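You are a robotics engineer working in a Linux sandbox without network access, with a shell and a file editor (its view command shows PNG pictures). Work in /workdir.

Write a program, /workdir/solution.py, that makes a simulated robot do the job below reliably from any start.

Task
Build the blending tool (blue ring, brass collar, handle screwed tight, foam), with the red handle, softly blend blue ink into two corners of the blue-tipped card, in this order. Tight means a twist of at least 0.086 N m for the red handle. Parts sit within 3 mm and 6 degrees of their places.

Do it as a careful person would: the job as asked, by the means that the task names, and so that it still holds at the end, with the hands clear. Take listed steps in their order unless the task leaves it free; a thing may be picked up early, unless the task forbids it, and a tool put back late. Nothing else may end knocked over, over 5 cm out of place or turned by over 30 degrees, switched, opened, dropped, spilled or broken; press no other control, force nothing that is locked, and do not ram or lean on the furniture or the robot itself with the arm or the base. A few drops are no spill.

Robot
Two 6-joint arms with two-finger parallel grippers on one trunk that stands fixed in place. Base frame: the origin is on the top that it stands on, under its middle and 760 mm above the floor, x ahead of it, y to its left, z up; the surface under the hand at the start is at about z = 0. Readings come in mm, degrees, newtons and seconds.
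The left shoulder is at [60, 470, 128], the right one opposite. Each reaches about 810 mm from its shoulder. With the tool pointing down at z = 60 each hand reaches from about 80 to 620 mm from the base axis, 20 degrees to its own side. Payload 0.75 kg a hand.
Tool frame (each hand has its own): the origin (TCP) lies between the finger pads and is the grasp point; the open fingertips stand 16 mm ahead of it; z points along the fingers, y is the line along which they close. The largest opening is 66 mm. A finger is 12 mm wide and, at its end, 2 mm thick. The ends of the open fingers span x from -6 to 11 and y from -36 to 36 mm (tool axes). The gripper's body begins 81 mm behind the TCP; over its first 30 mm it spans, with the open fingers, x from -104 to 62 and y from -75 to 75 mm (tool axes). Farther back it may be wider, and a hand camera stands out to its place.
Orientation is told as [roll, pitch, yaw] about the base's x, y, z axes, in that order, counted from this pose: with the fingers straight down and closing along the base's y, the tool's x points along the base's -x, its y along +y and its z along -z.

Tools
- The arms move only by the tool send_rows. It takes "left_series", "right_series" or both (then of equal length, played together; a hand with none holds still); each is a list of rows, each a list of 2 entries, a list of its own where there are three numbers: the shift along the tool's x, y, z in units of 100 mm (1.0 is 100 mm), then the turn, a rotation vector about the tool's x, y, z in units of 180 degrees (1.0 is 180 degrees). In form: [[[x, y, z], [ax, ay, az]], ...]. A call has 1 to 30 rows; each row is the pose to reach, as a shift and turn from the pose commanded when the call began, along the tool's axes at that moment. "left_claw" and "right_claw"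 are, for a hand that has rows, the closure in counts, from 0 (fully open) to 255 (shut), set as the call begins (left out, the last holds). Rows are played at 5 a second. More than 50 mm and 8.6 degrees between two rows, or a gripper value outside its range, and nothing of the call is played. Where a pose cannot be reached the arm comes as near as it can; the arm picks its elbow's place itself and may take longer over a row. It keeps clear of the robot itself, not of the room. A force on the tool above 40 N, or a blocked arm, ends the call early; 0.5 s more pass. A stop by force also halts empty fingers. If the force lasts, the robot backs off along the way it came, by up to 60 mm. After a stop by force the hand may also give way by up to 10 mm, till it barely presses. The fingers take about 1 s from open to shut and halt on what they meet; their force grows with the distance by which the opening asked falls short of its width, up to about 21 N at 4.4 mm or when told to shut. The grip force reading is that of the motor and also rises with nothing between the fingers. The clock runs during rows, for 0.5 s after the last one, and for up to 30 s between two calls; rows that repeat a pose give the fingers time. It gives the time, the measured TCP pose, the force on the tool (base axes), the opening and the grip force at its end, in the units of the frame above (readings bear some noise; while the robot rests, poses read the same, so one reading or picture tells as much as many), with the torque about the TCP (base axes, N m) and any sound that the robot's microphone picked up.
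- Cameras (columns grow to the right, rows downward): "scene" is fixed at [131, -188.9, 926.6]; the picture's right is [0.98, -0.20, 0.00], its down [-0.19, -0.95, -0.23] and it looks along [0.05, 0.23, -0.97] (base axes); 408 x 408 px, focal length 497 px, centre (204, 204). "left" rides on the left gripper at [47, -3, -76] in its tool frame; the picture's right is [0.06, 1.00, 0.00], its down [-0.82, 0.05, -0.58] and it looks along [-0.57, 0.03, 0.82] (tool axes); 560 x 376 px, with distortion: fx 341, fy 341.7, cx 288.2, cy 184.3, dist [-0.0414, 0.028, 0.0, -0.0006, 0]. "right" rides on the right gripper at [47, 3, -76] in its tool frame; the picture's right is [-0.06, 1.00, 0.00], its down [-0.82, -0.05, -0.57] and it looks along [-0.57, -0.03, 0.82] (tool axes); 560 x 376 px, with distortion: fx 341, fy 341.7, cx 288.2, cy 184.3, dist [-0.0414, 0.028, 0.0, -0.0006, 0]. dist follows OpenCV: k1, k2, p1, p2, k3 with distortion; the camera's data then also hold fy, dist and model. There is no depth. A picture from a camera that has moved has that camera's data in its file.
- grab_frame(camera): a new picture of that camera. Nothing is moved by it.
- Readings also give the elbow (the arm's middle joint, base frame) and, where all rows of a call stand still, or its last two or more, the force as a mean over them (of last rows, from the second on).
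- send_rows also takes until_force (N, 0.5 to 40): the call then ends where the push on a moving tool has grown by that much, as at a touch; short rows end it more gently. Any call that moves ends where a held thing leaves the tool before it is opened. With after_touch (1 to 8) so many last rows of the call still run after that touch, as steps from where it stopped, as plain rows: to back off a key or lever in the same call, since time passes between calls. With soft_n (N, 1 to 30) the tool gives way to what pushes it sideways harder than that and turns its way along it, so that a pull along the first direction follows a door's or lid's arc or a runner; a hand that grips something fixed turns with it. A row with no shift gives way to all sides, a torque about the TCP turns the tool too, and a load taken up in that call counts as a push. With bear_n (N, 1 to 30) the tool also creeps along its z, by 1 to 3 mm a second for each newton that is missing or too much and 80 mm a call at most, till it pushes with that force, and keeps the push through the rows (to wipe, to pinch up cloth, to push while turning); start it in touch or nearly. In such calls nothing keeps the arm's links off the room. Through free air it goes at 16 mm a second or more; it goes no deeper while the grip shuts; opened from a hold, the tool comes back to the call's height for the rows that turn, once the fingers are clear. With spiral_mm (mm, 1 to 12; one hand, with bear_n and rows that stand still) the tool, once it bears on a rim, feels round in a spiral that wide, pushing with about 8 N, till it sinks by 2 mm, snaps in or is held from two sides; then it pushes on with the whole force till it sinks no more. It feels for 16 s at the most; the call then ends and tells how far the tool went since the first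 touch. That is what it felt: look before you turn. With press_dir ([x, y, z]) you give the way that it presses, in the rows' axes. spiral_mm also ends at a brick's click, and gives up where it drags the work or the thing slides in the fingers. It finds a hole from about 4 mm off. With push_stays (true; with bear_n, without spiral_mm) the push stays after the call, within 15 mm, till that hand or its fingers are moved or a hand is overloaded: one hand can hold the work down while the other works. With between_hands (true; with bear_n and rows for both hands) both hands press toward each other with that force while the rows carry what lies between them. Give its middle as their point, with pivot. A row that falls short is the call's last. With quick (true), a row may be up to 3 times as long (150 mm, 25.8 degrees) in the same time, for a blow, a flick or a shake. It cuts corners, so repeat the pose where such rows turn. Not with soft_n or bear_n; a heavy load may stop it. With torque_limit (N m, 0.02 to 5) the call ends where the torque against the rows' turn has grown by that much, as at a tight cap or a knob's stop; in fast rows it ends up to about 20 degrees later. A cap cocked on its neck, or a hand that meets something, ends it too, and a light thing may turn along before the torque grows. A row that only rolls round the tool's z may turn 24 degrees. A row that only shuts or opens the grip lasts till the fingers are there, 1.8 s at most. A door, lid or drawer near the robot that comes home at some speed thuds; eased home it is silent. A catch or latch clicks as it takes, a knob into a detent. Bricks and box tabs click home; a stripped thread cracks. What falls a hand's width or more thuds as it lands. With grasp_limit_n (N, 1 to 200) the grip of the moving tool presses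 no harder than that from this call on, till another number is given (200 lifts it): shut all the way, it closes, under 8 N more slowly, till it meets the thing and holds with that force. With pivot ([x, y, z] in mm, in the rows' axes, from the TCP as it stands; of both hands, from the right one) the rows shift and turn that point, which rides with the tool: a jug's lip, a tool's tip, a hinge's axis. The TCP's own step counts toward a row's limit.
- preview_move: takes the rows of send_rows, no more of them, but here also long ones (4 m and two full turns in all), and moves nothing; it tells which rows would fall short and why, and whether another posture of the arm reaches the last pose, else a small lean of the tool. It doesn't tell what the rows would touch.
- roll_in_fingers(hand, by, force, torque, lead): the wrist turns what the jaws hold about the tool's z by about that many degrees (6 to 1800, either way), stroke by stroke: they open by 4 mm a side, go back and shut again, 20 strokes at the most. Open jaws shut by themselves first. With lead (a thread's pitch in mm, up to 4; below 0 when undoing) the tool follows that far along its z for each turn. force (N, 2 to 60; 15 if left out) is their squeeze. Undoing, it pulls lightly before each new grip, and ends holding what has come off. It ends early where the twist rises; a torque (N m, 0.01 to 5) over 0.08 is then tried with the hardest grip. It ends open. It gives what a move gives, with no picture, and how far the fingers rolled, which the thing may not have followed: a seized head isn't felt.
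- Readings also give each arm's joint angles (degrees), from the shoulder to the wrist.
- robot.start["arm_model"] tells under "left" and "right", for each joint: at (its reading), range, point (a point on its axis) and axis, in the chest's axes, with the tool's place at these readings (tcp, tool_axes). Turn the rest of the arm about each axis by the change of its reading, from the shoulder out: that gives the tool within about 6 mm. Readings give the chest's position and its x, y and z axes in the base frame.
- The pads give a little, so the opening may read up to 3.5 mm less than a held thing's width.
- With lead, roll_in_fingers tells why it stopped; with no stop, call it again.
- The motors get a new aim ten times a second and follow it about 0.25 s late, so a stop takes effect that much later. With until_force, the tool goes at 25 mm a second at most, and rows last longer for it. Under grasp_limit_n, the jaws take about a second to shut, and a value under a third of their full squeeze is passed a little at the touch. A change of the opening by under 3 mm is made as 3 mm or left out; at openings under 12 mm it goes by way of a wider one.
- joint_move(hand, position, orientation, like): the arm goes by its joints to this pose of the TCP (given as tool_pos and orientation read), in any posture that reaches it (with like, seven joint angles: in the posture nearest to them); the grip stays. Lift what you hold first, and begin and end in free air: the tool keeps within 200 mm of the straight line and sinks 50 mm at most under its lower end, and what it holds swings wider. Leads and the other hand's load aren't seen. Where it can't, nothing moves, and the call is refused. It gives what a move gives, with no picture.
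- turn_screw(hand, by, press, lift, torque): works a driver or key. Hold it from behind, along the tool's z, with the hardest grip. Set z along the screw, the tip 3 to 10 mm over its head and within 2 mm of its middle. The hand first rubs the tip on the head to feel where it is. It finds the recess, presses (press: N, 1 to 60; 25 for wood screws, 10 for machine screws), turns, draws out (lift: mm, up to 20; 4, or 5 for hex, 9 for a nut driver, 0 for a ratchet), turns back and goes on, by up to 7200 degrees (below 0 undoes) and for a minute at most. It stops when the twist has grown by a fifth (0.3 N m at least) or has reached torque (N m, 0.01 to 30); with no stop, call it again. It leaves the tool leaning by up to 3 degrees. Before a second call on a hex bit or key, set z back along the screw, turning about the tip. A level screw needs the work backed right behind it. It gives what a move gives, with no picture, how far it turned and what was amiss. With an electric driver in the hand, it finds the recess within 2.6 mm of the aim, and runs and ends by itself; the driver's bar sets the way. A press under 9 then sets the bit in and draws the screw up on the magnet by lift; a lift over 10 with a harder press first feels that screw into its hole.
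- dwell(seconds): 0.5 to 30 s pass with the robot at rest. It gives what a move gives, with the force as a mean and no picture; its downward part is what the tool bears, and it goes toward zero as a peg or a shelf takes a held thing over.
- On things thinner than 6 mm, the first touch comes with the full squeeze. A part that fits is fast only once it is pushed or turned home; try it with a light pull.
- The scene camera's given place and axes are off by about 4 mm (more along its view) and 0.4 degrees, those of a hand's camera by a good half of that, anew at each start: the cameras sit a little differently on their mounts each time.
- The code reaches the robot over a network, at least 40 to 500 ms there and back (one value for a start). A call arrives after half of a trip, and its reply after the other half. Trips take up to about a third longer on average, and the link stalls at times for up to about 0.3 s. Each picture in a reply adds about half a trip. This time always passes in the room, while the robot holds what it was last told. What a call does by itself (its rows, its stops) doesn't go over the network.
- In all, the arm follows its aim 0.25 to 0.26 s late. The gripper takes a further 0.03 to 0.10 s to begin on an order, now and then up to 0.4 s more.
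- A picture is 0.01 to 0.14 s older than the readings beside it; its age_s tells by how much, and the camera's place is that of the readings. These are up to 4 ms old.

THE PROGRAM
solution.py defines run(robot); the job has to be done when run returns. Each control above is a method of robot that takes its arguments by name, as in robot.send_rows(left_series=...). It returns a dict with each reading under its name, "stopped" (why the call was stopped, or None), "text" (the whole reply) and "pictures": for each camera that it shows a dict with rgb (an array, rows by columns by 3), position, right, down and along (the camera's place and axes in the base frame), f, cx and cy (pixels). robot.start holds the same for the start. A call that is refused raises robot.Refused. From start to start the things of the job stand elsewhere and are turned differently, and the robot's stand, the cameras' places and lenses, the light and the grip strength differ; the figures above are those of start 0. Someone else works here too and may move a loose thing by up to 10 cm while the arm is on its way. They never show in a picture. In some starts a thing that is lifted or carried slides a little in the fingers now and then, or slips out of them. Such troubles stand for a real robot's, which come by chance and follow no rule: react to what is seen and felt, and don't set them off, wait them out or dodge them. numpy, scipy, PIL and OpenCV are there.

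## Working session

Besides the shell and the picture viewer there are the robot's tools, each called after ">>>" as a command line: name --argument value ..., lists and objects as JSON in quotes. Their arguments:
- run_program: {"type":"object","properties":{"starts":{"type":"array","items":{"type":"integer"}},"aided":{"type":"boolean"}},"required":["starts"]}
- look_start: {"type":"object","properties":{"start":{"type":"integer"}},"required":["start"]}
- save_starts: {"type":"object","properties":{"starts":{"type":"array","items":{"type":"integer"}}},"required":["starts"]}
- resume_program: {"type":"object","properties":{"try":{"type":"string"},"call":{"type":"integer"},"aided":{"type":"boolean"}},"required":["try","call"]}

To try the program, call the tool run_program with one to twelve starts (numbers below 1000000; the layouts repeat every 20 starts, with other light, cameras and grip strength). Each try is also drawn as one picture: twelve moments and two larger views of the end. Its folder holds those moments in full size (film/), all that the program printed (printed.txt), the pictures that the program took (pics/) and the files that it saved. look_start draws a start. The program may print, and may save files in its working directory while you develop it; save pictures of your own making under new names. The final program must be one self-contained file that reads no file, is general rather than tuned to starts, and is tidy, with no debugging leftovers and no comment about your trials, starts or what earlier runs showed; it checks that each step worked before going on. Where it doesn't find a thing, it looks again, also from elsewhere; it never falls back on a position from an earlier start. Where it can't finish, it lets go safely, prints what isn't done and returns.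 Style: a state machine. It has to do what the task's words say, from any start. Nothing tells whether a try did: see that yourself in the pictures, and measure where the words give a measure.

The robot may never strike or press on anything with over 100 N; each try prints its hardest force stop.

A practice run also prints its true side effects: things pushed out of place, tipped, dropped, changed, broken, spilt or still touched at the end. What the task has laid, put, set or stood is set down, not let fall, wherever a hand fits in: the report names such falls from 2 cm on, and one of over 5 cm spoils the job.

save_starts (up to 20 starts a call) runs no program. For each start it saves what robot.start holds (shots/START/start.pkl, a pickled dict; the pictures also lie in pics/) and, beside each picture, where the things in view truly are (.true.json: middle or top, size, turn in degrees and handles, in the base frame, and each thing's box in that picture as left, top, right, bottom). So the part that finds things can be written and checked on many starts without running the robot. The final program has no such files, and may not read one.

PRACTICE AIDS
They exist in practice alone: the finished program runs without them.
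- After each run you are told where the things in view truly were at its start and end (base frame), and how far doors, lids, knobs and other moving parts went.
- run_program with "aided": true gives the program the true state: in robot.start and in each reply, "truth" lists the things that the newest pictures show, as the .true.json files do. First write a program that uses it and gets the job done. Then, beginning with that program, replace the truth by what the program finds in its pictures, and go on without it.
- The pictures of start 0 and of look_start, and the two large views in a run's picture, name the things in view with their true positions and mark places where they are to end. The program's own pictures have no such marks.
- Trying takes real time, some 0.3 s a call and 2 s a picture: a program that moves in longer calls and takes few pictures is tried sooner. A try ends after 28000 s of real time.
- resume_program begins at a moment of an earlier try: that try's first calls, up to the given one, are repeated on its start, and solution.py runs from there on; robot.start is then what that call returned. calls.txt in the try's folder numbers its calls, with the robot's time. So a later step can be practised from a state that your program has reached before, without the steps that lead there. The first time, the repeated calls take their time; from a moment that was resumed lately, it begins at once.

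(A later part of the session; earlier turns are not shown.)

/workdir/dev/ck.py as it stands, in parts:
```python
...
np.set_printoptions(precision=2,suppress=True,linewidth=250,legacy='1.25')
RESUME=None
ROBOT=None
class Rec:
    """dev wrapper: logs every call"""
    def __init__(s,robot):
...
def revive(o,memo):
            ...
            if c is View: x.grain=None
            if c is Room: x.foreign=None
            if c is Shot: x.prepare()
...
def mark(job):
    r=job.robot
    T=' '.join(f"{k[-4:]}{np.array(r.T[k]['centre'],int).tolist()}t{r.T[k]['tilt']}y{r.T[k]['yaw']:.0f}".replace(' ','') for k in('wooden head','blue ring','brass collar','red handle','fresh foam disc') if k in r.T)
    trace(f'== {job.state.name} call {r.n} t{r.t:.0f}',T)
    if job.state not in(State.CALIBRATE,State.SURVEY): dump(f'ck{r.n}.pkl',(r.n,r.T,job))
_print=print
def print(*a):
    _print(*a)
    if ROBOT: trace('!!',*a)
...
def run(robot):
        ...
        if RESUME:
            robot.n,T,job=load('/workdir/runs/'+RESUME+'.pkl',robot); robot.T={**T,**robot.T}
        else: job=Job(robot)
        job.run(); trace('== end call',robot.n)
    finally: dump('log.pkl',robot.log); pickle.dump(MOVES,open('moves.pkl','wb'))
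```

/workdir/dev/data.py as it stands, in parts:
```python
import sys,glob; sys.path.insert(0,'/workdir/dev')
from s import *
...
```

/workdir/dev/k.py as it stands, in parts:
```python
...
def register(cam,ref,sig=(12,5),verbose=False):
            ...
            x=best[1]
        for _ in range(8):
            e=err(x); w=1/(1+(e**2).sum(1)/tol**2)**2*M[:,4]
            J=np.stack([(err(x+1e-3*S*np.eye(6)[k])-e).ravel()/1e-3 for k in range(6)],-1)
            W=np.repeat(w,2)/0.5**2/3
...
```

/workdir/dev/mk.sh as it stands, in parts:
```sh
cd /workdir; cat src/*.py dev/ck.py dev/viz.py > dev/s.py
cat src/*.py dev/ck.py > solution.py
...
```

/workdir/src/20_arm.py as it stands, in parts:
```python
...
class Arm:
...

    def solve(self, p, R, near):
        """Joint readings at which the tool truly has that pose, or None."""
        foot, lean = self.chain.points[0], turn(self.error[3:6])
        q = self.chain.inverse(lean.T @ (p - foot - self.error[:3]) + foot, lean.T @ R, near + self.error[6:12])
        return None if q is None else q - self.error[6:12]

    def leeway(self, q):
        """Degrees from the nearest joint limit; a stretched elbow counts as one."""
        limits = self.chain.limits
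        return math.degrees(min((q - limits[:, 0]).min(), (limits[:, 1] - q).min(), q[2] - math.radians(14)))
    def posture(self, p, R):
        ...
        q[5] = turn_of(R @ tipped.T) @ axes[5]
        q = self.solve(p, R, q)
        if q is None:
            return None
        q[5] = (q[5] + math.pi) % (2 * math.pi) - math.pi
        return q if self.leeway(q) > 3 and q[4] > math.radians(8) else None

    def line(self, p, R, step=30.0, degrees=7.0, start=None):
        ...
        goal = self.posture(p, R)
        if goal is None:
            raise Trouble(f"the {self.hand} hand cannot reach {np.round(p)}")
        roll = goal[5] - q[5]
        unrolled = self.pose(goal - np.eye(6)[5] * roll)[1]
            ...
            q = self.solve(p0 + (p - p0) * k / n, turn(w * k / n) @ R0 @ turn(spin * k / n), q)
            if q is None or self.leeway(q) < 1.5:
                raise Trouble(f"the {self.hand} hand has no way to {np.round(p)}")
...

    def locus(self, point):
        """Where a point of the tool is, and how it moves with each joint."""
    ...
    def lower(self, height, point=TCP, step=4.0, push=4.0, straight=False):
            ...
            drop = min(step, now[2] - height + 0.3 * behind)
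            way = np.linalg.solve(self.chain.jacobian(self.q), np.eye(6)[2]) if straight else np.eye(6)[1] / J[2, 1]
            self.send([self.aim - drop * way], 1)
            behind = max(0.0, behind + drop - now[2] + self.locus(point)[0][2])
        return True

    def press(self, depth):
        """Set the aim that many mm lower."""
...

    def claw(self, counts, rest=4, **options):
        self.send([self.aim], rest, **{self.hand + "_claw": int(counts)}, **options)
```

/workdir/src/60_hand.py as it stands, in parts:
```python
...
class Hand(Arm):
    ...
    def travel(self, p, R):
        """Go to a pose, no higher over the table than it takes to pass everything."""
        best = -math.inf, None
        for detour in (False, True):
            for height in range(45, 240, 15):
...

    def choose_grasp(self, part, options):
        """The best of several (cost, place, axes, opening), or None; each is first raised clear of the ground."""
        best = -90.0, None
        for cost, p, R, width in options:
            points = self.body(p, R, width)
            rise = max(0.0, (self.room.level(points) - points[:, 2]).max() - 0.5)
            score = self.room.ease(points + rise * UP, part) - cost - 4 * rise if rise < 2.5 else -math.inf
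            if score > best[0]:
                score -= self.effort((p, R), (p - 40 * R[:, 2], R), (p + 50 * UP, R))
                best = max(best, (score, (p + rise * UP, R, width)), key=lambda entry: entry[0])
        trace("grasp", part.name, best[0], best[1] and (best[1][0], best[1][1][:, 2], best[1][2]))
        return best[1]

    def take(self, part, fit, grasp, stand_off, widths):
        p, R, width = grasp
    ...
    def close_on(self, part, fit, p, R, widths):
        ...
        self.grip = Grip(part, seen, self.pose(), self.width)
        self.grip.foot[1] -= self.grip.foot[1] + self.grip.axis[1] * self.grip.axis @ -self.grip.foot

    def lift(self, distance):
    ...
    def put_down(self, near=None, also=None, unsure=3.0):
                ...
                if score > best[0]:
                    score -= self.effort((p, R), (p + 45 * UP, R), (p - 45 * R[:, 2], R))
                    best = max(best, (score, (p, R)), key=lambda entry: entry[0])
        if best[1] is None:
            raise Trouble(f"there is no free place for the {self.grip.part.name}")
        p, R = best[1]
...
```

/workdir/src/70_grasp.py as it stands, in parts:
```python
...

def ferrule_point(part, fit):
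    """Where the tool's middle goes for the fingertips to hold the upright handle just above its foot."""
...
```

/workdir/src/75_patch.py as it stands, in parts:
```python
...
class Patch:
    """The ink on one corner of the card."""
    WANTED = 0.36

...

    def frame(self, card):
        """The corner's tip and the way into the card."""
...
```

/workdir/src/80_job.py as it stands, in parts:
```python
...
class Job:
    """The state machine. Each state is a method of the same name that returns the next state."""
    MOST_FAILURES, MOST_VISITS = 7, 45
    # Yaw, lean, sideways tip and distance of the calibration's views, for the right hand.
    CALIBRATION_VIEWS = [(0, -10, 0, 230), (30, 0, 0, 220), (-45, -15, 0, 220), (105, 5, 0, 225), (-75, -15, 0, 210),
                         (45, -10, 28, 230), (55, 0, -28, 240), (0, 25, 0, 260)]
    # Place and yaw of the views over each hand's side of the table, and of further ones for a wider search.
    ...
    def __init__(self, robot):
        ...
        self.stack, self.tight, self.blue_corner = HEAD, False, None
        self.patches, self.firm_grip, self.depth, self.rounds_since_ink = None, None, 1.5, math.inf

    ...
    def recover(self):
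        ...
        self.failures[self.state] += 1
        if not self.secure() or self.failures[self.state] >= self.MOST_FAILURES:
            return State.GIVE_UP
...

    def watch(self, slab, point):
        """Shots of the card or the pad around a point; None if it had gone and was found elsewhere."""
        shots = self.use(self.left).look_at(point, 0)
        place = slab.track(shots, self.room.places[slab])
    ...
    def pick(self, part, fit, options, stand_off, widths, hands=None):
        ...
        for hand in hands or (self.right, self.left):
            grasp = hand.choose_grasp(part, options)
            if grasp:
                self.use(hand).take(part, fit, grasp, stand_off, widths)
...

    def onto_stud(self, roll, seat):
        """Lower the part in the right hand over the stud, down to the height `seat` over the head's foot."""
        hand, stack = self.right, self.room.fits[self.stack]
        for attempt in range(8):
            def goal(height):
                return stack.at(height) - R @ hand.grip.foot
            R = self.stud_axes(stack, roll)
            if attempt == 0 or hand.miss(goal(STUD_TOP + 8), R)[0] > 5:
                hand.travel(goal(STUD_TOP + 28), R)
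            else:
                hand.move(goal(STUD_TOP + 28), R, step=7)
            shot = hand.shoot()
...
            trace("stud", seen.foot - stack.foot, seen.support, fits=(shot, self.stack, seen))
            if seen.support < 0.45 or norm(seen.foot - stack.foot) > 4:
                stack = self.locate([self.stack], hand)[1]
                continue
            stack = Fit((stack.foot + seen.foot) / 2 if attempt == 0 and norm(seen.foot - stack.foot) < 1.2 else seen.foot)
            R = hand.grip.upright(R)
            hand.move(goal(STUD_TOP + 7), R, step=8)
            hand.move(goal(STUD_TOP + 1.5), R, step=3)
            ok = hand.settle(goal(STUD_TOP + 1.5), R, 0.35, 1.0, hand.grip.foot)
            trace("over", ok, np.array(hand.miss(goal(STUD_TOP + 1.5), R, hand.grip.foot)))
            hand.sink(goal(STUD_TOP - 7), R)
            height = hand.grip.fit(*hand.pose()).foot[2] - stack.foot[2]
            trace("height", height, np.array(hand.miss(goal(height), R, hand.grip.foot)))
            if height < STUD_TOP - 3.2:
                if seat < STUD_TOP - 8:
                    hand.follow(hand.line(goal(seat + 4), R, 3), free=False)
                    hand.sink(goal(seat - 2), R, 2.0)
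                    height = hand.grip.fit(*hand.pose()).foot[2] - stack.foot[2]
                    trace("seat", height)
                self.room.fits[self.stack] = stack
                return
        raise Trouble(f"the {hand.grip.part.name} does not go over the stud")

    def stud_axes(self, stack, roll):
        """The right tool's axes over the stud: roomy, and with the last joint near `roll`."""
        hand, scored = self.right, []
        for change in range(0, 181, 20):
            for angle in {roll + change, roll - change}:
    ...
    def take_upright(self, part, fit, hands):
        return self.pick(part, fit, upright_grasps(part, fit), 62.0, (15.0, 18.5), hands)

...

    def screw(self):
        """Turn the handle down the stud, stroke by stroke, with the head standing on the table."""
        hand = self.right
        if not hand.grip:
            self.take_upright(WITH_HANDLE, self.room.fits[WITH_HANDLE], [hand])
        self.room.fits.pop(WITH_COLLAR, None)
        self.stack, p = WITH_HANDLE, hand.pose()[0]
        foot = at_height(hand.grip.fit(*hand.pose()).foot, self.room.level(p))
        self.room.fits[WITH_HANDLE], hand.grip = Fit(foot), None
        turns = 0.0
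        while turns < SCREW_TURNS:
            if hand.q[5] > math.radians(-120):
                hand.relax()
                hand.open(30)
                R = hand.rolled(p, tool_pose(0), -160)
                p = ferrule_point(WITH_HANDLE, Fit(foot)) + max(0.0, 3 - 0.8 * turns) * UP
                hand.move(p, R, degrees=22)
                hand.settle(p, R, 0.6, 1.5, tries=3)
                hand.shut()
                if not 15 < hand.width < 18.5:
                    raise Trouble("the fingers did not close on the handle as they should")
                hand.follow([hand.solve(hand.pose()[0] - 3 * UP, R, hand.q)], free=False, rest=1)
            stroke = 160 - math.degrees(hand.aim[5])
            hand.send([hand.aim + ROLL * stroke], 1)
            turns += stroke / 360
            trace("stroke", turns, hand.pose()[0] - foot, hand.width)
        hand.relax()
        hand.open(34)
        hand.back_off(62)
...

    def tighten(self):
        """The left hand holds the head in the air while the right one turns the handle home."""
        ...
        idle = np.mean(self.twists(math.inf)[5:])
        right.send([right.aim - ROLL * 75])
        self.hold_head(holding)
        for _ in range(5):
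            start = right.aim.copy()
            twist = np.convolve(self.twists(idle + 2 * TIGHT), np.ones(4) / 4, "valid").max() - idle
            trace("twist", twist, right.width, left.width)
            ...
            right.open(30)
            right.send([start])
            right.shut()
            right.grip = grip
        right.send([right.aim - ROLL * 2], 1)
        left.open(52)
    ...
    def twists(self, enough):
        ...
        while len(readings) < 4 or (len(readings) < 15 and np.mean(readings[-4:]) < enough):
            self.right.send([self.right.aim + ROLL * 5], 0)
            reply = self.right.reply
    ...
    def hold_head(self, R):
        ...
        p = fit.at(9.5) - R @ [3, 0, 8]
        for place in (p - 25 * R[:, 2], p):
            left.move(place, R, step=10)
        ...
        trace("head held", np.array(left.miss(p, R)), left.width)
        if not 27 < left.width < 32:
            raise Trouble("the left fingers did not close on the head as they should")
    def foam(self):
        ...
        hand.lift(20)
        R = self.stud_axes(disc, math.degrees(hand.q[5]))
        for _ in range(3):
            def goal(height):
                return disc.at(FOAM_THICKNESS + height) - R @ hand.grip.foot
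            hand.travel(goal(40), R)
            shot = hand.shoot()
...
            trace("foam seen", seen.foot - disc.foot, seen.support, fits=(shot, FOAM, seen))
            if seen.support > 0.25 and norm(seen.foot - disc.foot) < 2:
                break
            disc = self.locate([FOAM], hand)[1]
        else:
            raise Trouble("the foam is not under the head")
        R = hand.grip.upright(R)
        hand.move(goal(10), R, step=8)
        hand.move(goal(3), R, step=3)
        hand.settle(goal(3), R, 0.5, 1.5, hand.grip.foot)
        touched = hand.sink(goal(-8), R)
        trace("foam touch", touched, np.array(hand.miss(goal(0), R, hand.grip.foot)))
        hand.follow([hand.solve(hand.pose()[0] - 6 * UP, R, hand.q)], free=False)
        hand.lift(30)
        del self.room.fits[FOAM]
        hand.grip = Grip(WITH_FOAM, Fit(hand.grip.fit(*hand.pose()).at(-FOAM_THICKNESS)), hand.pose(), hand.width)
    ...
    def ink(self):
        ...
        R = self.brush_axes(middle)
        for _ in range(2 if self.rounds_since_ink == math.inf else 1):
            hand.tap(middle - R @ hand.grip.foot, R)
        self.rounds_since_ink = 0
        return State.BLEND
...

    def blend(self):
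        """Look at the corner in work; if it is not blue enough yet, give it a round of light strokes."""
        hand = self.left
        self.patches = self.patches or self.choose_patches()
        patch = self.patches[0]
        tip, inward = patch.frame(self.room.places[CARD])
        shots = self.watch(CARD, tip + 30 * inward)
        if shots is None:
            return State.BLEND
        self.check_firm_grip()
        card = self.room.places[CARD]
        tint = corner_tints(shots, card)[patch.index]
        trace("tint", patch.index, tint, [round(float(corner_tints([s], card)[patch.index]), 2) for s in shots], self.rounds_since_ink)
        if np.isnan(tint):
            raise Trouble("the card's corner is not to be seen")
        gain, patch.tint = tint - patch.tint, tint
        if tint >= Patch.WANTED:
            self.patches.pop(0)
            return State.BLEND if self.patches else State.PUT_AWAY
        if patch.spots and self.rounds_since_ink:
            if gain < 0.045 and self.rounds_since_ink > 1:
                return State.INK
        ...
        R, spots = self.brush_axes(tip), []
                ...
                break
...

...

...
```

```bash
cd /workdir && cat > tmp/p4.py <<'E'
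import sys; sys.path.insert(0,'tmp')
from ed import *
f='src/60_hand.py'
sub(f,'''        self.grip.foot[1] -= self.grip.foot[1] + self.grip.axis[1] * self.grip.axis @ -self.grip.foot
''','''        self.grip.foot[1], self.grip.axis = 0.0, unit(self.grip.axis * [1, 0, 1])
''')
f='src/20_arm.py'
between(f,'    def solve(self','    def leeway','''    def solve(self, p, R, near):
        """Joint readings at which the tool truly has that pose."""
        foot, lean = self.chain.points[0], turn(self.error[3:6])
        q = self.chain.inverse(lean.T @ (p - foot - self.error[:3]) + foot, lean.T @ R, near + self.error[6:12])
        if q is None:
            raise Trouble(f"the {self.hand} hand cannot reach {np.round(p)}")
        return q - self.error[6:12]

''')
sub(f,'''        q = self.solve(p, R, q)
        if q is None:
            return None
''','''        try:
            q = self.solve(p, R, q)
        except Trouble:
            return None
''')
sub(f,"if q is None or self.leeway(q) < 1.5:","if self.leeway(q) < 1.5:")
sub(f,'''        if goal is None:
            raise Trouble(f"the {self.hand} hand cannot reach {np.round(p)}")
        rise =''','''        rise =''')
sub(f,'''            way = np.linalg.solve(self.chain.jacobian(self.q), np.eye(6)[2]) if straight else np.eye(6)[1] / J[2, 1]
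            self.send([self.aim - drop * way], 1)
''','''            if straight:
                self.shift(-drop * UP)
            else:
                self.send([self.aim - np.eye(6)[1] * drop / J[2, 1]], 1)
''')
between(f,'    def press(self','    def claw(','')
sub(f,'''    def locus(self''','''    def shift(self, by):
        """Move the aim by a short step, leaving each joint's lead as it is."""
        p, R = self.pose()
        self.send([self.aim + self.solve(p + by, R, self.q) - self.q], 1)

    def locus(self''')
f='src/80_job.py'
between(f,'    def onto_stud(','    def stud_axes(','''    def onto_stud(self, roll, seat):
        """Lower the part in the right hand over the stud, down to the height `seat` over the head's foot."""
        hand, stack, R = self.right, self.room.fits[self.stack], None

        def goal(height):
            return stack.at(height) - R @ hand.grip.foot

        for nudge in self.STUD_NUDGES:
            if R is None:
                R = self.stud_axes(stack, roll)
                hand.travel(goal(STUD_TOP + 26), R)
            shot = hand.shoot()
            seen = refine(self.stack.sights([shot]), stack, (3, 2, 1.5, 1, 0.7, 0.5), (3, 0.05, 0.01))
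            trace("stud", seen.foot - stack.foot, seen.support, fits=(shot, self.stack, seen))
            if seen.support < 0.45 or norm(seen.foot - stack.foot) > 4:
                stack, R = self.locate([self.stack], hand)[1], None
                continue
            self.room.fits[self.stack] = seen
            R, foot = hand.grip.upright(R), hand.grip.foot
            stack = Fit(seen.foot + R[:, :2] @ nudge)
            hand.hover(goal(STUD_TOP - 1), R, foot, above=7, tolerance=0.6)
            hand.lower(stack.at(STUD_TOP + 2)[2], foot, push=10)
            miss = hand.trim(stack.at(STUD_TOP - 1), foot, 0.35, 5)
            trace("over", miss, R.T @ (hand.locus(foot)[0] - seen.at(STUD_TOP)))
            hand.lower(stack.at(STUD_TOP - 5)[2], foot, step=1.8, push=3.5)
            height = hand.locus(foot)[0][2] - stack.foot[2]
            trace("height", height, R.T @ (hand.locus(foot)[0] - seen.at(height)))
            if height < STUD_TOP - 3.0:
                if seat < STUD_TOP - 8:
                    hand.follow(hand.line(goal(seat + 4), R, 3), free=False)
                    hand.lower(stack.at(seat - 3)[2], foot, step=2.5, push=3.5, straight=True)
                    trace("seat", hand.locus(foot)[0] - seen.at(seat))
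                return
            if height > STUD_TOP + 1:
                hand.grip.foot = foot - (height - STUD_TOP) * hand.grip.axis
            stack = seen
            hand.move(goal(STUD_TOP + 26), R, step=7)
        raise Trouble(f"the {hand.grip.part.name} does not go over the stud")

''')
sub(f,'''    MOST_FAILURES, MOST_VISITS = 7, 45
''','''    MOST_FAILURES, MOST_VISITS = 7, 45
    # Where to aim beside the stud's middle (tool x and y), attempt by attempt.
    STUD_NUDGES = [(0, 0), (0, 0), (0.8, 0), (-0.8, 0), (0, 0.7), (0, -0.7), (1.6, 0), (-1.6, 0)]
''')
between(f,'    def screw(self','    def tighten(','''    def screw(self):
        """Turn the handle down the stud, stroke by stroke, with the head standing on the table."""
        hand, turns = self.right, 0.0
        if not hand.grip:
            self.take_upright(WITH_HANDLE, self.room.fits[WITH_HANDLE], [hand])
        self.room.fits.pop(WITH_COLLAR, None)
        self.stack = WITH_HANDLE
        while True:
            grip, hand.grip = hand.grip, None
            self.room.fits[WITH_HANDLE] = Fit(at_height(grip.fit(*hand.pose()).foot, 0))
            hand.shift(-3 * UP)
            stroke = 160 - math.degrees(hand.aim[5])
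            hand.roll(stroke, 16)
            turns += stroke / 360
            self.room.fits[WITH_HANDLE] = stack = Fit(at_height(grip.fit(*hand.pose()).foot, 0))
            trace("stroke", turns, grip.fit(*hand.pose()).foot, hand.width)
            hand.relax()
            hand.open(32)
            if turns >= SCREW_TURNS:
                break
            hand.roll(-320)
            handle = Fit(stack.at(COLLAR_TOP + max(0.0, 3 - PITCH * turns)))
            R = hand.rolled(stack.at(54), tool_pose(0), -160)
            hand.close_on(HANDLE, handle, ferrule_point(HANDLE, handle, R), R, FERRULE_WIDTHS)
        hand.back_off(62)
        return State.TIGHTEN

''')
sub(f,"62.0, (15.0, 18.5), hands)","62.0, FERRULE_WIDTHS, hands)")
sub(f,"right.send([right.aim - ROLL * 75])","right.roll(-75)")
sub(f,'''        for _ in range(5):
            start = right.aim.copy()
''','''        for _ in range(8):
            start = right.aim[5]
''')
sub(f,"right.send([start])","right.roll(math.degrees(start - right.aim[5]))")
sub(f,"right.send([right.aim - ROLL * 2], 1)","right.roll(-2)")
sub(f,"self.right.send([self.right.aim + ROLL * 5], 0)","self.right.roll(5)")
between(f,"        for place in (p - 25 * R[:, 2], p):","        if not 27 < left.width",'''        left.move(p - 26 * R[:, 2], R, step=10)
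        for ahead in (13, 0):
            left.trim(p, TCP, 1.0, 2, along=R[:, 2])
            left.shift(((p - left.pose()[0]) @ R[:, 2] - ahead) * R[:, 2])
        left.trim(p, TCP, 0.6, 4, along=R[:, 2])
        left.shut()
        trace("head held", R.T @ (left.pose()[0] - p), left.width)
''')
between(f,"        R = self.stud_axes(disc, math.degrees(hand.q[5]))","        hand.lift(30)\n        del self.room.fits[FOAM]",'''        for _ in range(3):
            R = self.stud_axes(disc, math.degrees(hand.q[5]))
            hand.travel(disc.at(FOAM_THICKNESS + 40) - R @ hand.grip.foot, R)
            shot = hand.shoot()
            seen = refine(FOAM.sights([shot]), disc, (3, 2, 1.5, 1, 0.7, 0.5), (1, 0.05, 0.01))
            trace("foam seen", seen.foot - disc.foot, seen.support, fits=(shot, FOAM, seen))
            if seen.support > 0.25 and norm(seen.foot - disc.foot) < 2:
                break
            disc = self.locate([FOAM], hand)[1]
        else:
            raise Trouble("the foam is not under the head")
        R, foot, top = hand.grip.upright(R), hand.grip.foot, disc.at(FOAM_THICKNESS)
        hand.hover(top - R @ foot, R, foot, above=7, tolerance=0.5, tries=4)
        hand.lower(top[2] + 1, foot, push=10)
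        touched = hand.lower(top[2] - 8, foot, step=2.5, push=7.0)
        trace("foam touch", touched, hand.locus(foot)[0] - top)
''')
sub(f,"SCREW_TURNS, TIGHT = 5.2, 0.086","SCREW_TURNS, PITCH, FERRULE_WIDTHS, TIGHT = 4.3, 0.8, (15.0, 18.5), 0.086")
sub(f,"or self.failures[self.state] >= self.MOST_FAILURES:","or self.failures[self.state] >= self.MOST_FAILURES or self.visits[self.state] > self.MOST_VISITS:")
sub(f,"self.patches, self.firm_grip, self.depth, self.rounds_since_ink = None, None, 1.5, math.inf","self.patches, self.firm_grip, self.depth, self.rounds_since_ink = None, None, 2.4, math.inf")
sub(f,'''    def watch(self, slab, point):''','''    def watch(self, slab, point, attempt=0):''')
sub(f,'''look_at(point, 0)''','''look_at(point, 0, attempt)''')
sub(f,'''        for _ in range(2 if self.rounds_since_ink == math.inf else 1):
            hand.tap(middle - R @ hand.grip.foot, R)
''','''        hand.travel(middle + 30 * UP - R @ hand.grip.foot, R)
        for _ in range(2 if self.rounds_since_ink == math.inf else 1):
            if not hand.tap(middle - R @ hand.grip.foot, R):
                raise Trouble("the foam does not meet the pad")
''')
between(f,"    def blend(self):","    def put_away(",'''    def blend(self):
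        """Look at the corner in work; if it is not blue enough yet, give it a round of light strokes."""
        self.patches = self.patches or self.choose_patches()
        patch = self.patches[0]
        for attempt in range(4):
            tip, inward = patch.frame(self.room.places[CARD])
            shots = self.watch(CARD, tip + 30 * inward, attempt)
            if shots is None:
                patch.home = None
                return State.BLEND
            tint = corner_tints(shots, self.room.places[CARD])[patch.index]
            trace("tint", patch.index, tint, [round(float(corner_tints([s], self.room.places[CARD])[patch.index]), 2) for s in shots], self.rounds_since_ink)
            if not np.isnan(tint):
                break
        else:
            raise Trouble("the card's corner is not to be seen")
        gain, patch.tint = (tint - patch.tint) / max(patch.strokes, 1), tint
        if patch.done:
            self.patches.pop(0)
            return State.BLEND if self.patches else State.PUT_AWAY
        self.check_firm_grip()
        if patch.strokes:
            patch.strokes, weak = 0, gain < Patch.GAINS[0]
            if weak and self.rounds_since_ink > 1:
                return State.INK
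            self.depth = np.clip(self.depth + 0.7 * weak - 0.7 * (gain > Patch.GAINS[1]), 0.5, 4.0)
        self.brush(patch)
        return State.BLEND

    def brush(self, patch):
        hand, card, spots = self.left, self.room.places[CARD], []
        R = self.brush_axes(patch.frame(card)[0])
        senses = patch.senses(card, R[:, 1])
        for _ in range(50):
            p = patch.next_spot(card) - R @ hand.grip.foot
            if min(self.room.gap(hand.body(p + along * R[:, 1], R)) for along in (-7, 7)) > 1:
                spots.append(p)
            if len(spots) == len(senses):
                break
        else:
            raise Trouble("there is no room to brush the card's corner")
        hand.brush(spots, senses, R, self.depth)
        patch.strokes = len(spots)
        self.rounds_since_ink += 1

''')
f='src/70_grasp.py'
between(f,'def ferrule_point(',None,'''def ferrule_point(part, fit, R):
    """Where the tool goes for its fingertips to hold the upright handle just above its foot."""
    return fit.at(part.shape.height - HANDLE.shape.height + 19.0) - R[:, 0]


def upright_grasps(part, fit):
    for yaw in range(0, 360, 30):
        R = tool_pose(yaw)
        yield 0.0, ferrule_point(part, fit, R), R, 34
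''')
f='src/75_patch.py'
between(f,'    WANTED = 0.36','    def frame(','''    # The tint that is aimed at, and the least and most that a stroke should add to it.
    WANTED, GAINS = 0.35, (0.007, 0.02)

    def __init__(self, index):
        self.index, self.tint, self.spots, self.strokes, self.home = index, 0.0, 0, 0, None

    @property
    def done(self):
        return self.tint >= self.WANTED * (1.0 if self.spots < 64 else 0.75)

''')
open('/workdir/'+f,'a').write('''
    def senses(self, card, way):
        """The directions of a round's strokes along a way; they drag the loose card, so more of them lead it home."""
        tip = self.frame(card)[0]
        self.home = tip if self.home is None else self.home
        drift = (tip - self.home) @ way
        back = -1 if drift > 0 else 1
        senses = [back, -back, back, back if abs(drift) > 6 else -back, back, -back, back, back if abs(drift) > 15 else -back]
        return senses[:4] if self.tint > 0.85 * self.WANTED else senses
''')
f='dev/ck.py'
sub(f,'''    trace(f'== {job.state.name} call {r.n} t{r.t:.0f}',T)
''','''    trace(f'== {job.state.name} call {r.n} t{r.t:.0f} p{job.room.pictures}',T)
    if r.t>LIMIT_T or sum(job.failures.values())>=LIMIT_F: raise Abort()
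''')
sub(f,'RESUME=None\n','RESUME=None\nLIMIT_T,LIMIT_F=2000,5\nclass Abort(BaseException): pass\n')
sub(f,'''    finally: dump('log.pkl\'''','''    except Abort: trace('ABORT')
    finally: dump('log.pkl\'''')
sub(f,"            if c is Room: x.foreign=None","            if c is Room: x.foreign=None; x.__dict__.setdefault('pictures',0)")
E
python tmp/p4.py && sh dev/mk.sh && python tmp/t1.py
```

```text
Traceback (most recent call last):
  File "/workdir/tmp/t1.py", line 13, in <module>
    print(k,mode[0],*out,'%.0fs'%(time.time()-t0),sep='  ')
    ~~~~~^^^^^^^^^^^^^^^^^^^^^^^^^^^^^^^^^^^^^^^^^^^^^^^^^^
TypeError: print() got an unexpected keyword argument 'sep'
```

```bash
cd /workdir && sed -i 's/^def print(\*a):/def print(*a,**k):/; s/    _print(\*a)$/    _print(*a,**k)/' dev/ck.py && sh dev/mk.sh && cat > tmp/t12.py <<'E'
import sys; sys.path.insert(0,'/workdir/dev')
from data import *
import fake,s as S
NAMES={RING:'blue ring',COLLAR:'brass collar',HANDLE:'red handle',FOAM:'fresh foam disc',HEAD:'wooden head'}
OUT={}
for k,L,R,D in sets():
    room=Room(); room.chart(D['S']['left']+D['S']['right'])
    for slab,h in((FELT,'right'),(CARD,'left'),(PAD,'left')):
        P=slab.find(D['S'][h])
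        if P: room.note_slab(P[0])
        else: print(k,'no',slab.name)
    out=[]
    for part,name in NAMES.items():
        t=D['truth'][name]; c=np.array(t['centre'])+D['off']
        F=part.find(D['H'][name],c,130); f=F[0]; room.note(part,f)
        e=f.at(part.shape.height/2)-c; other=[g.support for g in F if norm(g.at(part.shape.height/2)-c)>15]
        out.append(f"{name[-4:]} e{norm(e[:2]):.1f},{e[2]:.1f} t{f.tilt:.0f}/{t['tilt']} {f.support:.2f}|{max(other+[0]):.2f}")
    print(k,*out,sep='  ')
    OUT[k]=(room,L.error,R.error)
dump('tmp/rooms.pkl',OUT)
E
python tmp/t12.py
```

```text
24  ring e1.0,0.0 t0/0 0.81|0.00  llar e1.8,-0.0 t0/0 0.89|0.12  ndle e2.4,-0.0 t89/89 0.74|0.24  disc e0.9,-0.2 t0/180 0.87|0.00  head e0.9,-0.5 t0/0 0.86|0.10
31  ring e0.6,-0.0 t32/33 0.87|0.00  llar e0.4,-0.4 t35/36 0.86|0.08  ndle e0.7,-0.0 t89/89 0.80|0.23  disc e0.3,-0.2 t0/180 0.88|0.00  head e0.3,-0.5 t0/0 0.89|0.15
36  ring e0.5,0.0 t0/0 0.86|0.00  llar e1.7,0.6 t89/90 0.78|0.00  ndle e0.4,-0.0 t89/89 0.83|0.32  disc e0.1,-0.2 t0/180 0.88|0.00  head e0.3,-0.5 t0/0 0.90|0.06
37  ring e0.5,0.0 t0/0 0.88|0.00  llar e0.6,0.5 t90/90 0.75|0.12  ndle e0.8,-0.0 t89/89 0.81|0.12  disc e0.5,-0.2 t0/180 0.90|0.00  head e0.2,-0.5 t0/0 0.90|0.05
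21  ring e1.0,0.0 t0/0 0.84|0.00  llar e0.8,0.0 t0/0 0.83|0.00  ndle e0.9,2.0 t89/83 0.58|0.15  disc e0.0,-0.2 t0/180 0.88|0.00  head e0.6,-0.5 t0/0 0.82|0.08
28  ring e0.2,0.0 t0/0 0.88|0.00  llar e0.2,0.0 t0/0 0.82|0.13  ndle e1.2,-0.0 t89/89 0.79|0.25  disc e0.4,-0.2 t0/180 0.87|0.00  head e0.1,-0.5 t0/0 0.84|0.05
30  ring e1.0,-0.0 t0/0 0.86|0.00  llar e1.1,-0.0 t0/0 0.87|0.00  ndle e1.1,0.2 t78/78 0.81|0.23  disc e0.2,-0.2 t0/180 0.87|0.00  head e0.9,-0.5 t0/0 0.87|0.06
33  ring e0.3,0.0 t0/0 0.88|0.00  llar e0.1,-0.0 t0/0 0.89|0.00  ndle e0.8,-0.0 t89/89 0.80|0.34  disc e0.2,-0.2 t0/180 0.88|0.00  head e0.2,-0.5 t0/0 0.88|0.05
35  ring e0.7,-0.0 t39/40 0.72|0.00  llar e0.1,0.0 t0/0 0.81|0.00  ndle e1.4,-0.0 t89/89 0.72|0.22  disc e0.2,-0.2 t0/180 0.86|0.00  head e0.4,-0.5 t0/0 0.79|0.05
38  ring e0.3,0.0 t0/0 0.88|0.00  llar e0.4,0.0 t0/0 0.80|0.09  ndle e1.8,-0.5 t76/105 0.76|0.31  disc e1.2,-0.2 t0/180 0.86|0.00  head e0.6,-0.5 t0/0 0.83|0.03
```

```bash
cd /workdir && cat > tmp/p5.py <<'E'
import sys; sys.path.insert(0,'tmp')
from ed import *
f='src/45_parts.py'
between(f,"        if self is HANDLE and fit.tilt > 86:","    def merit(",'''        axis = unit(at_height(fit.axis, 0.01)) if self is HANDLE and fit.tilt > 86 else fit.axis
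        resting = Fit(self.middle(fit) - axis * self.shape.height / 2, axis)
        lowest = self.shape.skin(resting)[:, 2].min()
        drop = min(lowest, lowest - BOARD_TOP, key=abs)
        if abs(drop) > 3.0:
            return fit
        resting = refine(sights, Fit(resting.foot - drop * UP, axis), windows[-4:], (3, 0.02, 0.01))
        return resting if resting.support > fit.support - (0.2 if fit.tilt < 1 else 0.07) else fit

''')
E
python tmp/p5.py; sh dev/mk.sh; python tmp/t12.py | cut -c1-4,64-100; cat > tmp/t13.py <<'E'
import sys; sys.path.insert(0,'/workdir/dev')
from s import *
import fake,s as S
OUT=load('tmp/rooms.pkl')
for k,(room,eL,eR) in OUT.items():
    if len(sys.argv)>1 and str(k) not in sys.argv[1:]: continue
    for part in (RING,COLLAR,HANDLE):
        fit=room.fits[part]
        if part is not HANDLE and fit.tilt<1 and fit.foot[2]<3: continue
        rb=fake.Fake(S,k%20); job=Job(rb); job.room.__dict__.update(copy.copy(room.__dict__)); job.room.fits=dict(room.fits)
        h=job.right; LOG.clear(); t0=time.time()
        try:
            opts=list(lying_grasps(part,fit) if part is HANDLE else disc_grasps(part,fit))
            g=h.choose_grasp(part,opts)
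            if not g: h=job.left; g=h.choose_grasp(part,opts)
            if not g: print(k,part.name,'NO GRASP'); continue
            p,R,w=g; job.use(h); rb.w[h.hand]=h.width=w
            h.travel(p-(25 if part is HANDLE else 14)*R[:,2],R); h.hover(p,R); h.lower(p[2],step=5,push=20)
            rb.w[h.hand]=h.width=17; h.grip=Grip(part,fit,h.pose(),17); del job.room.fits[part]; gp=h.grip
            h.lift(40); h.put_down(also=job.right); f=job.room.fits[part]
            print(k,part.name[-6:],'t%.0f'%fit.tilt,h.hand[0],'score',LOG[0].split()[3],'lean %.0f'%angle_between(R[:,2],-UP),'w',w,'z %.1f'%p[2],'grip',np.round(gp.foot,1),'-> tilt %.0f'%f.tilt,np.round(f.foot),'put',LOG[-2].split()[3],'%.0fs'%(time.time()-t0))
        except Trouble as e: print(k,part.name,'TROUBLE',e,LOG)
E
python tmp/t13.py
```

```text
24    ndle e2.4,-0.0 t89/89 0.74|0.24  di
31  |0.08  ndle e0.7,-0.0 t89/89 0.80|0.2
36  0  ndle e0.4,-0.0 t89/89 0.83|0.32  d
37  2  ndle e0.8,-0.0 t89/89 0.81|0.12  d
21   ndle e1.0,-0.3 t86/83 0.70|0.15  dis
28   ndle e1.2,-0.0 t89/89 0.79|0.25  dis
30  0  ndle e1.1,0.2 t78/78 0.81|0.23  di
33    ndle e0.8,-0.0 t89/89 0.80|0.34  di
35  00  ndle e1.4,-0.0 t89/89 0.72|0.22  
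38   ndle e1.8,-0.5 t76/105 0.76|0.31  di
24 handle t89 r score -61.58 lean 0 w 28 z 17.1 grip [-40.5   0.    8.6] -> tilt 89 [ 125. -235.    2.] put -0.10 1s
31 e ring t32 r score -10.49 lean 32 w 39.0 z 23.0 grip [ 3.3 -0.1 17.7] -> tilt 0 [ 139. -141.   -7.] put -0.04 0s
31 collar t35 r score -25.96 lean 35 w 33.0 z 21.4 grip [ 2.9  0.1 17.5] -> tilt 0 [ 380. -142.   -7.] put -0.12 1s
31 handle t89 r score -12.04 lean 25 w 34 z 16.5 grip [41.7  0.2 27.8] -> tilt 0 [300.  21.  -7.] put -0.20 0s
36 collar t89 r score -18.42 lean 0 w 33.0 z 20.6 grip [ 4.9 -0.1 10.9] -> tilt 46 [ 358. -200.   -0.] put -1.48 1s
36 handle t89 r score -15.53 lean 30 w 34 z 15.9 grip [40.3 -0.5 30.5] -> tilt 0 [259. -40.  -7.] put -0.39 1s
37 collar t90 r score -27.88 lean 0 w 33.0 z 20.5 grip [-5.  -0.1 11. ] -> tilt 49 [ 419. -277.    0.] put -4.89 1s
37 handle t89 r score -14.22 lean 25 w 34 z 16.5 grip [41.9  0.4 27.3] -> tilt 0 [ 401. -142.   -7.] put -3.02 0s
21 handle t86 r score -17.58 lean 25 w 34 z 25.1 grip [40.2 -0.2 31. ] -> tilt 0 [ 138. -201.   -7.] put -1.05 0s
28 e ring t0 r score -9.76 lean 0 w 39.0 z 26.5 grip [ 3.2  0.1 17.5] -> tilt 0 [221. -41.  -7.] put -0.00 1s
28 handle t89 r score -45.51 lean 0 w 34 z 17.1 grip [-39.8   0.1   8.3] -> tilt 90 [193. -86.   2.] put -0.49 1s
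30 handle t78 r score -13.93 lean 20 w 34 z 25.3 grip [40.  -0.9 31. ] -> tilt 0 [ 378. -100.   -7.] put -1.17 1s
33 e ring t0 r score -9.54 lean 0 w 39.0 z 26.5 grip [ 3.1 -0.1 18. ] -> tilt 0 [ 359. -121.   -7.] put -0.13 1s
33 handle t89 r score -10.08 lean 25 w 34 z 16.5 grip [41.7  0.9 27.5] -> tilt 0 [ 341. -100.   -7.] put -2.18 1s
35 e ring t39 r score -10.99 lean 39 w 39.0 z 23.3 grip [ 3.  -0.2 17.4] -> tilt 0 [ 139. -222.   -7.] put -0.07 1s
35 handle t89 r score -18.72 lean 42 w 34 z 18.2 grip [-28.9  -0.1  37.9] -> tilt 1 [ 380. -203.   -7.] put -1.14 1s
38 e ring t0 r score -9.51 lean 0 w 39.0 z 26.5 grip [ 3.1 -0.1 17.8] -> tilt 0 [338. -80.  -7.] put -0.02 1s
38 handle t76 r score -17.10 lean 40 w 34 z 15.3 grip [41.7 -0.4 27.8] -> tilt 0 [ 142. -222.   -7.] put -3.36 2s
```

```bash
cd /workdir && cat > tmp/t14.py <<'E'
import sys; sys.path.insert(0,'/workdir/dev')
from s import *
import fake,s as S
OUT=load('tmp/rooms.pkl'); ims=[]
for k in (24,28):
    room=OUT[k][0]; fit=room.fits[HANDLE]; rb=fake.Fake(S,k%20); job=Job(rb); job.room.__dict__.update(room.__dict__); h=job.right
    print(k,fit.foot,fit.axis,{p.name:np.round(f.foot) for p,f in room.fits.items()})
    for cost,p,R,w in lying_grasps(HANDLE,fit):
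        if cost>8: continue
        pts=h.body(p,R,w); rise=max(0,(room.level(pts)-pts[:,2]).max()-.5)
        print('%.0f lean %.0f yaw %.0f rise %.1f'%(cost,angle_between(R[:,2],-UP),bearing(R[:,2]),rise),np.round(room.known_gaps(pts,HANDLE)),np.round(room.foreign_gaps(pts)),[round(h.effort(x),1) for x in((p,R),(p-40*R[:,2],R),(p+50*UP,R))])
E
python tmp/t14.py
```

```text
24 [ 173.39 -255.3     8.71] [ 0.14 -0.99  0.01] {'blue ring': array([ 212., -165.,    0.]), 'brass collar': array([ 349., -293.,   -0.]), 'red handle': array([ 173., -255.,    9.]), 'foam': array([ 281., -245.,    9.]), 'wooden head': array([ 296., -149.,   -0.])}
4 lean 25 yaw 98 rise 8.6 [284. 277.  -8.  -4. 439. 109. 111.  65. 145.] [11. -6.] [2.4, 1.6, 0.8]
0 lean 30 yaw 98 rise 9.0 [292. 278. -12.  -5. 441. 109. 110.  66. 147.] [  1. -19.] [2.8, 2.1, 1.4]
6 lean 30 yaw 98 rise 7.7 [293. 279. -13.  -4. 442. 110. 111.  67. 148.] [  2. -18.] [2.8, 2.1, 1.3]
0 lean 35 yaw 98 rise 9.3 [296. 279. -16.  -6. 441. 109. 110.  67. 149.] [-13. -33.] [3.2, 2.6, 1.9]
6 lean 35 yaw 98 rise 8.0 [297. 280. -17.  -5. 442. 110. 110.  68. 149.] [-12. -32.] [3.2, 2.5, 1.8]
0 lean 40 yaw 98 rise 9.5 [296. 279. -24.  -7. 441. 109. 109.  68. 150.] [-27. -47.] [3.5, 2.9, 2.3]
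6 lean 40 yaw 98 rise 8.3 [297. 280. -23.  -6. 442. 110. 110.  68. 150.] [-26. -46.] [3.5, 2.9, 2.3]
5 lean 47 yaw 98 rise 8.9 [293. 277. -22.  -5. 440. 108. 108.  68. 148.] [ -8. -11.] [5.1, 4.4, 3.8]
28 [160.04 -23.76   8.71] [-1.   -0.06  0.01] {'blue ring': array([ 191., -126.,    9.]), 'brass collar': array([ 340., -136.,    0.]), 'red handle': array([160., -24.,   9.]), 'foam': array([ 270., -135.,    9.]), 'wooden head': array([307., -59.,   0.])}
4 lean 25 yaw 4 rise 0.0 [-31.   7. 251.  86. 267.  80. 219. 148. 164.] [ 4. -6.] [1.0, 1.0, 1.0]
0 lean 30 yaw 4 rise 0.0 [-31.   1. 251.  87. 270.  81. 219. 150. 164.] [  1. -19.] [0.9, 0.9, 1.0]
6 lean 30 yaw 4 rise 0.0 [-31.   2. 251.  88. 270.  82. 220. 150. 165.] [  2. -18.] [0.9, 0.9, 1.0]
0 lean 35 yaw 4 rise 0.3 [-31.  -8. 251.  88. 272.  83. 220. 150. 164.] [-13. -23.] [0.9, 0.9, 0.9]
6 lean 35 yaw 4 rise 0.0 [-31.  -7. 251.  89. 273.  83. 221. 151. 165.] [-12. -23.] [0.9, 0.9, 0.9]
0 lean 40 yaw 4 rise 0.5 [-31. -18. 251.  88. 275.  84. 220. 151. 164.] [-23. -23.] [0.8, 0.9, 0.9]
6 lean 40 yaw 4 rise 0.0 [-31. -17. 251.  89. 275.  85. 221. 151. 165.] [-23. -23.] [0.9, 0.9, 0.9]
5 lean 47 yaw 4 rise 0.0 [-31. -16. 251.  87. 274.  83. 218. 149. 163.] [-16. -19.] [0.8, 0.7, 0.7]
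```

```bash
cd /workdir && cat > tmp/p6.py <<'E'
import sys; sys.path.insert(0,'tmp')
from ed import *
f='src/60_hand.py'
between(f,'    def choose_grasp(','    def take(','''    def choose_grasp(self, part, options):
        """The best of several (cost, place, axes, opening), or None, after its score; each is raised clear of the ground."""
        best = -90.0, None
        for cost, p, R, width in options:
            points = p + hand_points(round(width)) @ R.T
            rise = max(0.0, (self.room.level(points) - points[:, 2]).max() - 0.5)
            score = self.room.ease(points + rise * UP, part) - cost - 4 * rise if rise < 2.5 else -math.inf
            if score > best[0]:
                score -= self.effort((p, R), (p - 40 * R[:, 2], R), (p + 50 * UP, R))
                best = max(best, (score, (p + rise * UP, R, width)), key=lambda entry: entry[0])
        return best

''')
sub(f,'''                    score -= self.effort((p, R), (p + 45 * UP, R), (p - 45 * R[:, 2], R))
''','''                    score -= self.effort((p, R), (p + 45 * UP, R), (p - 45 * R[:, 2], R))
                    if part.colour == "red" and self.grip.fit(p, R).tilt > 45:
                        score += self.choose_grasp(part, lying_grasps(part, self.grip.fit(p, R)))[0]
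''')
sub(f,'''        best = -math.inf, None
        for rank, spot''','''        part, best = self.grip.part, (-math.inf, None)
        for rank, spot''')
sub(f,'no free place for the {self.grip.part.name}','no free place for the {part.name}')
f='src/80_job.py'
sub(f,'''            grasp = hand.choose_grasp(part, options)
''','''            grasp = hand.choose_grasp(part, options)[1]
            trace("grasp", part.name, hand.hand, grasp and (grasp[0], grasp[1][:, 2], grasp[2]))
''')
E
python tmp/p6.py; sh dev/mk.sh; sed -i 's/h.choose_grasp(part,opts)/h.choose_grasp(part,opts)[1]/g; s/,.score.,LOG\[0\].split()\[3\]//; s/LOG\[-2\].split()\[3\]/LOG[-2].split()[3],[round(h.choose_grasp(part,lying_grasps(part,f))[0])] if f.tilt>60 else ""/' tmp/t13.py; python tmp/t13.py 24 28
```

```text
24 handle t89 r lean 0 w 28 z 17.1 grip [-40.5   0.    8.6] -> tilt 89 [ 110. -241.    2.] put -2.30 [-46] 2s
28 e ring t0 r lean 0 w 39.0 z 26.5 grip [ 3.2  0.1 17.5] -> tilt 0 [221. -41.  -7.] put -0.00  1s
28 handle t89 r lean 0 w 34 z 17.1 grip [-39.8   0.1   8.3] -> tilt 90 [183.   5.   2.] put -2.76 [-47] 2s
```

>>> run_program --starts '[44,45]' --aided true

```text
start 44: the program ran to its end; ended at 1696 s after 857 calls; force stops 0; side effects: none; picture: runs/046_start44/film.png
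truly, at the start (base frame, mm): wooden head middle [300.0, -142.0, 22.0], turned -148.0 degrees; blue ring middle [216.0, -159.0, 4.0], turned 146.0 degrees; brass collar middle [356.0, -286.0, 4.0], turned 115.0 degrees; fresh foam disc middle [287.0, -238.0, 12.0], turned -91.0 degrees; red handle middle [184.0, -278.0, 9.0], turned -176.0 degrees; white card with a blue corner middle [289.0, 77.0, 1.0], its own corners [[220.0, 131.0, 0.0], [219.0, 23.0, 0.0], [359.0, 22.0, 0.0], [359.0, 130.0, 0.0]], 100% lying open; white gift tag blank middle [435.0, 430.0, 1.0], its own corners [[396.0, 461.0, 0.0], [390.0, 408.0, 0.0], [475.0, 399.0, 0.0], [480.0, 452.0, 0.0]], 100% lying open; kraft gift tag blank middle [432.0, 520.0, 1.0], its own corners [[387.0, 543.0, 0.0], [392.0, 489.0, 0.0], [477.0, 497.0, 0.0], [472.0, 550.0, 0.0]], 100% lying open; blank white card middle [275.0, 425.0, 1.0], its own corners [[203.0, 475.0, 0.0], [208.0, 367.0, 0.0], [348.0, 375.0, 0.0], [342.0, 483.0, 0.0]], 100% lying open; cream card middle [270.0, 565.0, 1.0], its own corners [[202.0, 621.0, 0.0], [198.0, 513.0, 0.0], [338.0, 509.0, 0.0], [342.0, 616.0, 0.0]], 100% lying open; scrap card with trial dabs middle [458.0, 630.0, 1.0], its own corners [[381.0, 674.0, 0.0], [396.0, 567.0, 0.0], [535.0, 586.0, 0.0], [520.0, 693.0, 0.0]], 100% lying open; spare blending tool middle [585.0, 400.0, 36.0], turned -90.0 degrees; red ink pad lid middle [500.0, 305.0, 12.0], turned -79.0 degrees; red ink pad middle [500.0, 305.0, 8.0], turned -79.0 degrees; heat tool switch middle [355.0, -486.0, 55.0], turned to -12.0 degrees (shut -12.0, open 12.0); rubber roller middle [334.0, -370.0, 16.0], turned to 1.8 degrees (shut 0.0, open 360.0)
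truly, at the end (base frame, mm): wooden head middle [224.0, -34.0, 28.0], turned -124.0 degrees; blue ring middle [225.0, -34.0, 29.0], turned 169.0 degrees; brass collar middle [225.0, -34.0, 37.0], turned 166.0 degrees; fresh foam disc middle [223.0, -35.0, 3.0], turned 39.0 degrees; red handle middle [224.0, -34.0, 69.0], turned 34.0 degrees; white card with a blue corner middle [295.0, 83.0, 1.0], its own corners [[242.0, 154.0, 0.0], [214.0, 49.0, 0.0], [349.0, 13.0, 0.0], [377.0, 117.0, 0.0]], 100% lying open; heat tool switch middle [355.0, -486.0, 55.0], turned to -12.0 degrees (shut -12.0, open 12.0); craft heat tool middle [296.0, -485.0, 25.0], turned -90.0 degrees; embosser lever middle [267.0, -690.0, 115.0], turned to -0.0 degrees (shut 0.0, open 33.0); rubber roller middle [334.0, -370.0, 16.0], turned to 1.8 degrees (shut 0.0, open 360.0); blank white card middle [275.0, 425.0, 1.0], its own corners [[203.0, 475.0, 0.0], [208.0, 367.0, 0.0], [348.0, 375.0, 0.0], [342.0, 483.0, 0.0]], 100% lying open; cream card middle [270.0, 565.0, 1.0], its own corners [[202.0, 621.0, 0.0], [198.0, 513.0, 0.0], [338.0, 509.0, 0.0], [342.0, 616.0, 0.0]], 100% lying open; ink roller middle [267.0, -370.0, 7.0], turned -90.0 degrees; kraft gift tag blank middle [432.0, 520.0, 1.0], its own corners [[387.0, 543.0, 0.0], [392.0, 489.0, 0.0], [477.0, 497.0, 0.0], [472.0, 550.0, 0.0]], 100% lying open; white gift tag blank middle [435.0, 430.0, 1.0], its own corners [[396.0, 461.0, 0.0], [390.0, 408.0, 0.0], [475.0, 399.0, 0.0], [480.0, 452.0, 0.0]], 100% lying open; embosser die middle [310.0, -690.0, 23.0], slid to -0.0 (shut 0.0, open 8.0)
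truly, parts that move: heat tool switch turns from -12 (shut) to 12 (open) degrees: -12 at the start, -12 to -12 on the way, -12 at the end; rubber roller turns from 0 (shut) to 360 (open) degrees: 1.8 at the start, 1.8 to 1.8 on the way, 1.8 at the end; embosser lever turns from 0 (shut) to 33 (open) degrees: -0 at the start, -0 to -0 on the way, -0 at the end; embosser die slides from 0 (shut) to 8 (open) mm: -0 at the start, -0 to -0 on the way, -0 at the end
Trouble with standing the handle up: the right hand was stopped: stopped in row 20 (right hand): the held thing left the tool; the commanded pose is now the measured one
Trouble with blending two corners: the tool has slid in the fingers
Trouble with blending two corners: the tool has slid in the fingers
Trouble with blending two corners: the tool has slid in the fingers
The job is done.

start 45: the program ran to its end; ended at 2011 s after 1026 calls; force stops 0; side effects: kit collar is still touched; picture: runs/046_start45/film.png
truly, at the start (base frame, mm): wooden head middle [239.0, -52.0, 22.0], turned 94.0 degrees; blue ring middle [324.0, -68.0, 4.0], turned -31.0 degrees; brass collar middle [330.0, -143.0, 4.0], turned 45.0 degrees; fresh foam disc middle [220.0, -130.0, 12.0], turned -96.0 degrees; red handle middle [181.0, -43.0, 9.0], turned 164.0 degrees; white card with a blue corner middle [289.0, 177.0, 1.0], its own corners [[220.0, 231.0, 0.0], [219.0, 123.0, 0.0], [359.0, 122.0, 0.0], [359.0, 230.0, 0.0]], 100% lying open; blue foam pad middle [342.0, 99.0, 19.0], turned -84.0 degrees; blending tool for blue ink middle [303.0, 94.0, 13.0], turned -84.0 degrees; rubber roller middle [335.0, -270.0, 16.0], turned to 1.8 degrees (shut 0.0, open 360.0); heat tool switch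 middle [355.0, -386.0, 55.0], turned to -12.0 degrees (shut -12.0, open 12.0); black ink pad lid middle [504.0, 35.0, 12.0], turned -106.0 degrees; ink roller middle [267.0, -270.0, 7.0], turned -90.0 degrees; black ink pad middle [504.0, 35.0, 8.0], turned -106.0 degrees; craft heat tool middle [296.0, -385.0, 25.0], turned -90.0 degrees; teal ink pad lid middle [500.0, 160.0, 12.0], turned -87.0 degrees; teal ink pad middle [500.0, 160.0, 8.0], turned -87.0 degrees
truly, at the end (base frame, mm): wooden head middle [363.0, 180.0, 56.0], turned -52.0 degrees; blue ring middle [363.0, 179.0, 58.0], turned -172.0 degrees; brass collar middle [364.0, 180.0, 66.0], turned -60.0 degrees; fresh foam disc middle [364.0, 182.0, 32.0], turned 173.0 degrees; red handle middle [365.0, 178.0, 98.0], turned -59.0 degrees; white card with a blue corner middle [299.0, 138.0, 1.0], its own corners [[226.0, 189.0, 0.0], [232.0, 81.0, 0.0], [371.0, 88.0, 0.0], [365.0, 196.0, 0.0]], 100% lying open; blue foam pad middle [343.0, 80.0, 19.0], turned -79.0 degrees; blending tool for blue ink middle [304.0, 80.0, 13.0], turned -79.0 degrees; teal ink pad lid middle [500.0, 160.0, 12.0], turned -87.0 degrees; teal ink pad middle [500.0, 160.0, 8.0], turned -87.0 degrees; blue ink pad middle [261.0, 301.0, 8.0], turned -53.0 degrees; yellow ink pad lid middle [504.0, 282.0, 12.0], turned -97.0 degrees; blue ink pad lid middle [349.0, 350.0, 7.0], turned -59.0 degrees; yellow ink pad middle [504.0, 282.0, 8.0], turned -97.0 degrees; embosser lever middle [267.0, -590.0, 115.0], turned to -0.0 degrees (shut 0.0, open 33.0); black ink pad lid middle [504.0, 35.0, 12.0], turned -106.0 degrees
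truly, parts that move: rubber roller turns from 0 (shut) to 360 (open) degrees: 1.8 at the start, 1.8 to 1.8 on the way, 1.8 at the end; heat tool switch turns from -12 (shut) to 12 (open) degrees: -12 at the start, -12 to -12 on the way, -12 at the end; embosser lever turns from 0 (shut) to 33 (open) degrees: -0 at the start, -0 to -0 on the way, -0 at the end
Trouble with screwing the handle on: the red handle is no longer where it was
Trouble with screwing the handle on: the red handle is no longer where it was
Trouble with screwing the handle on: the red handle is no longer where it was
Trouble with blending two corners: the tool has slid in the fingers
```

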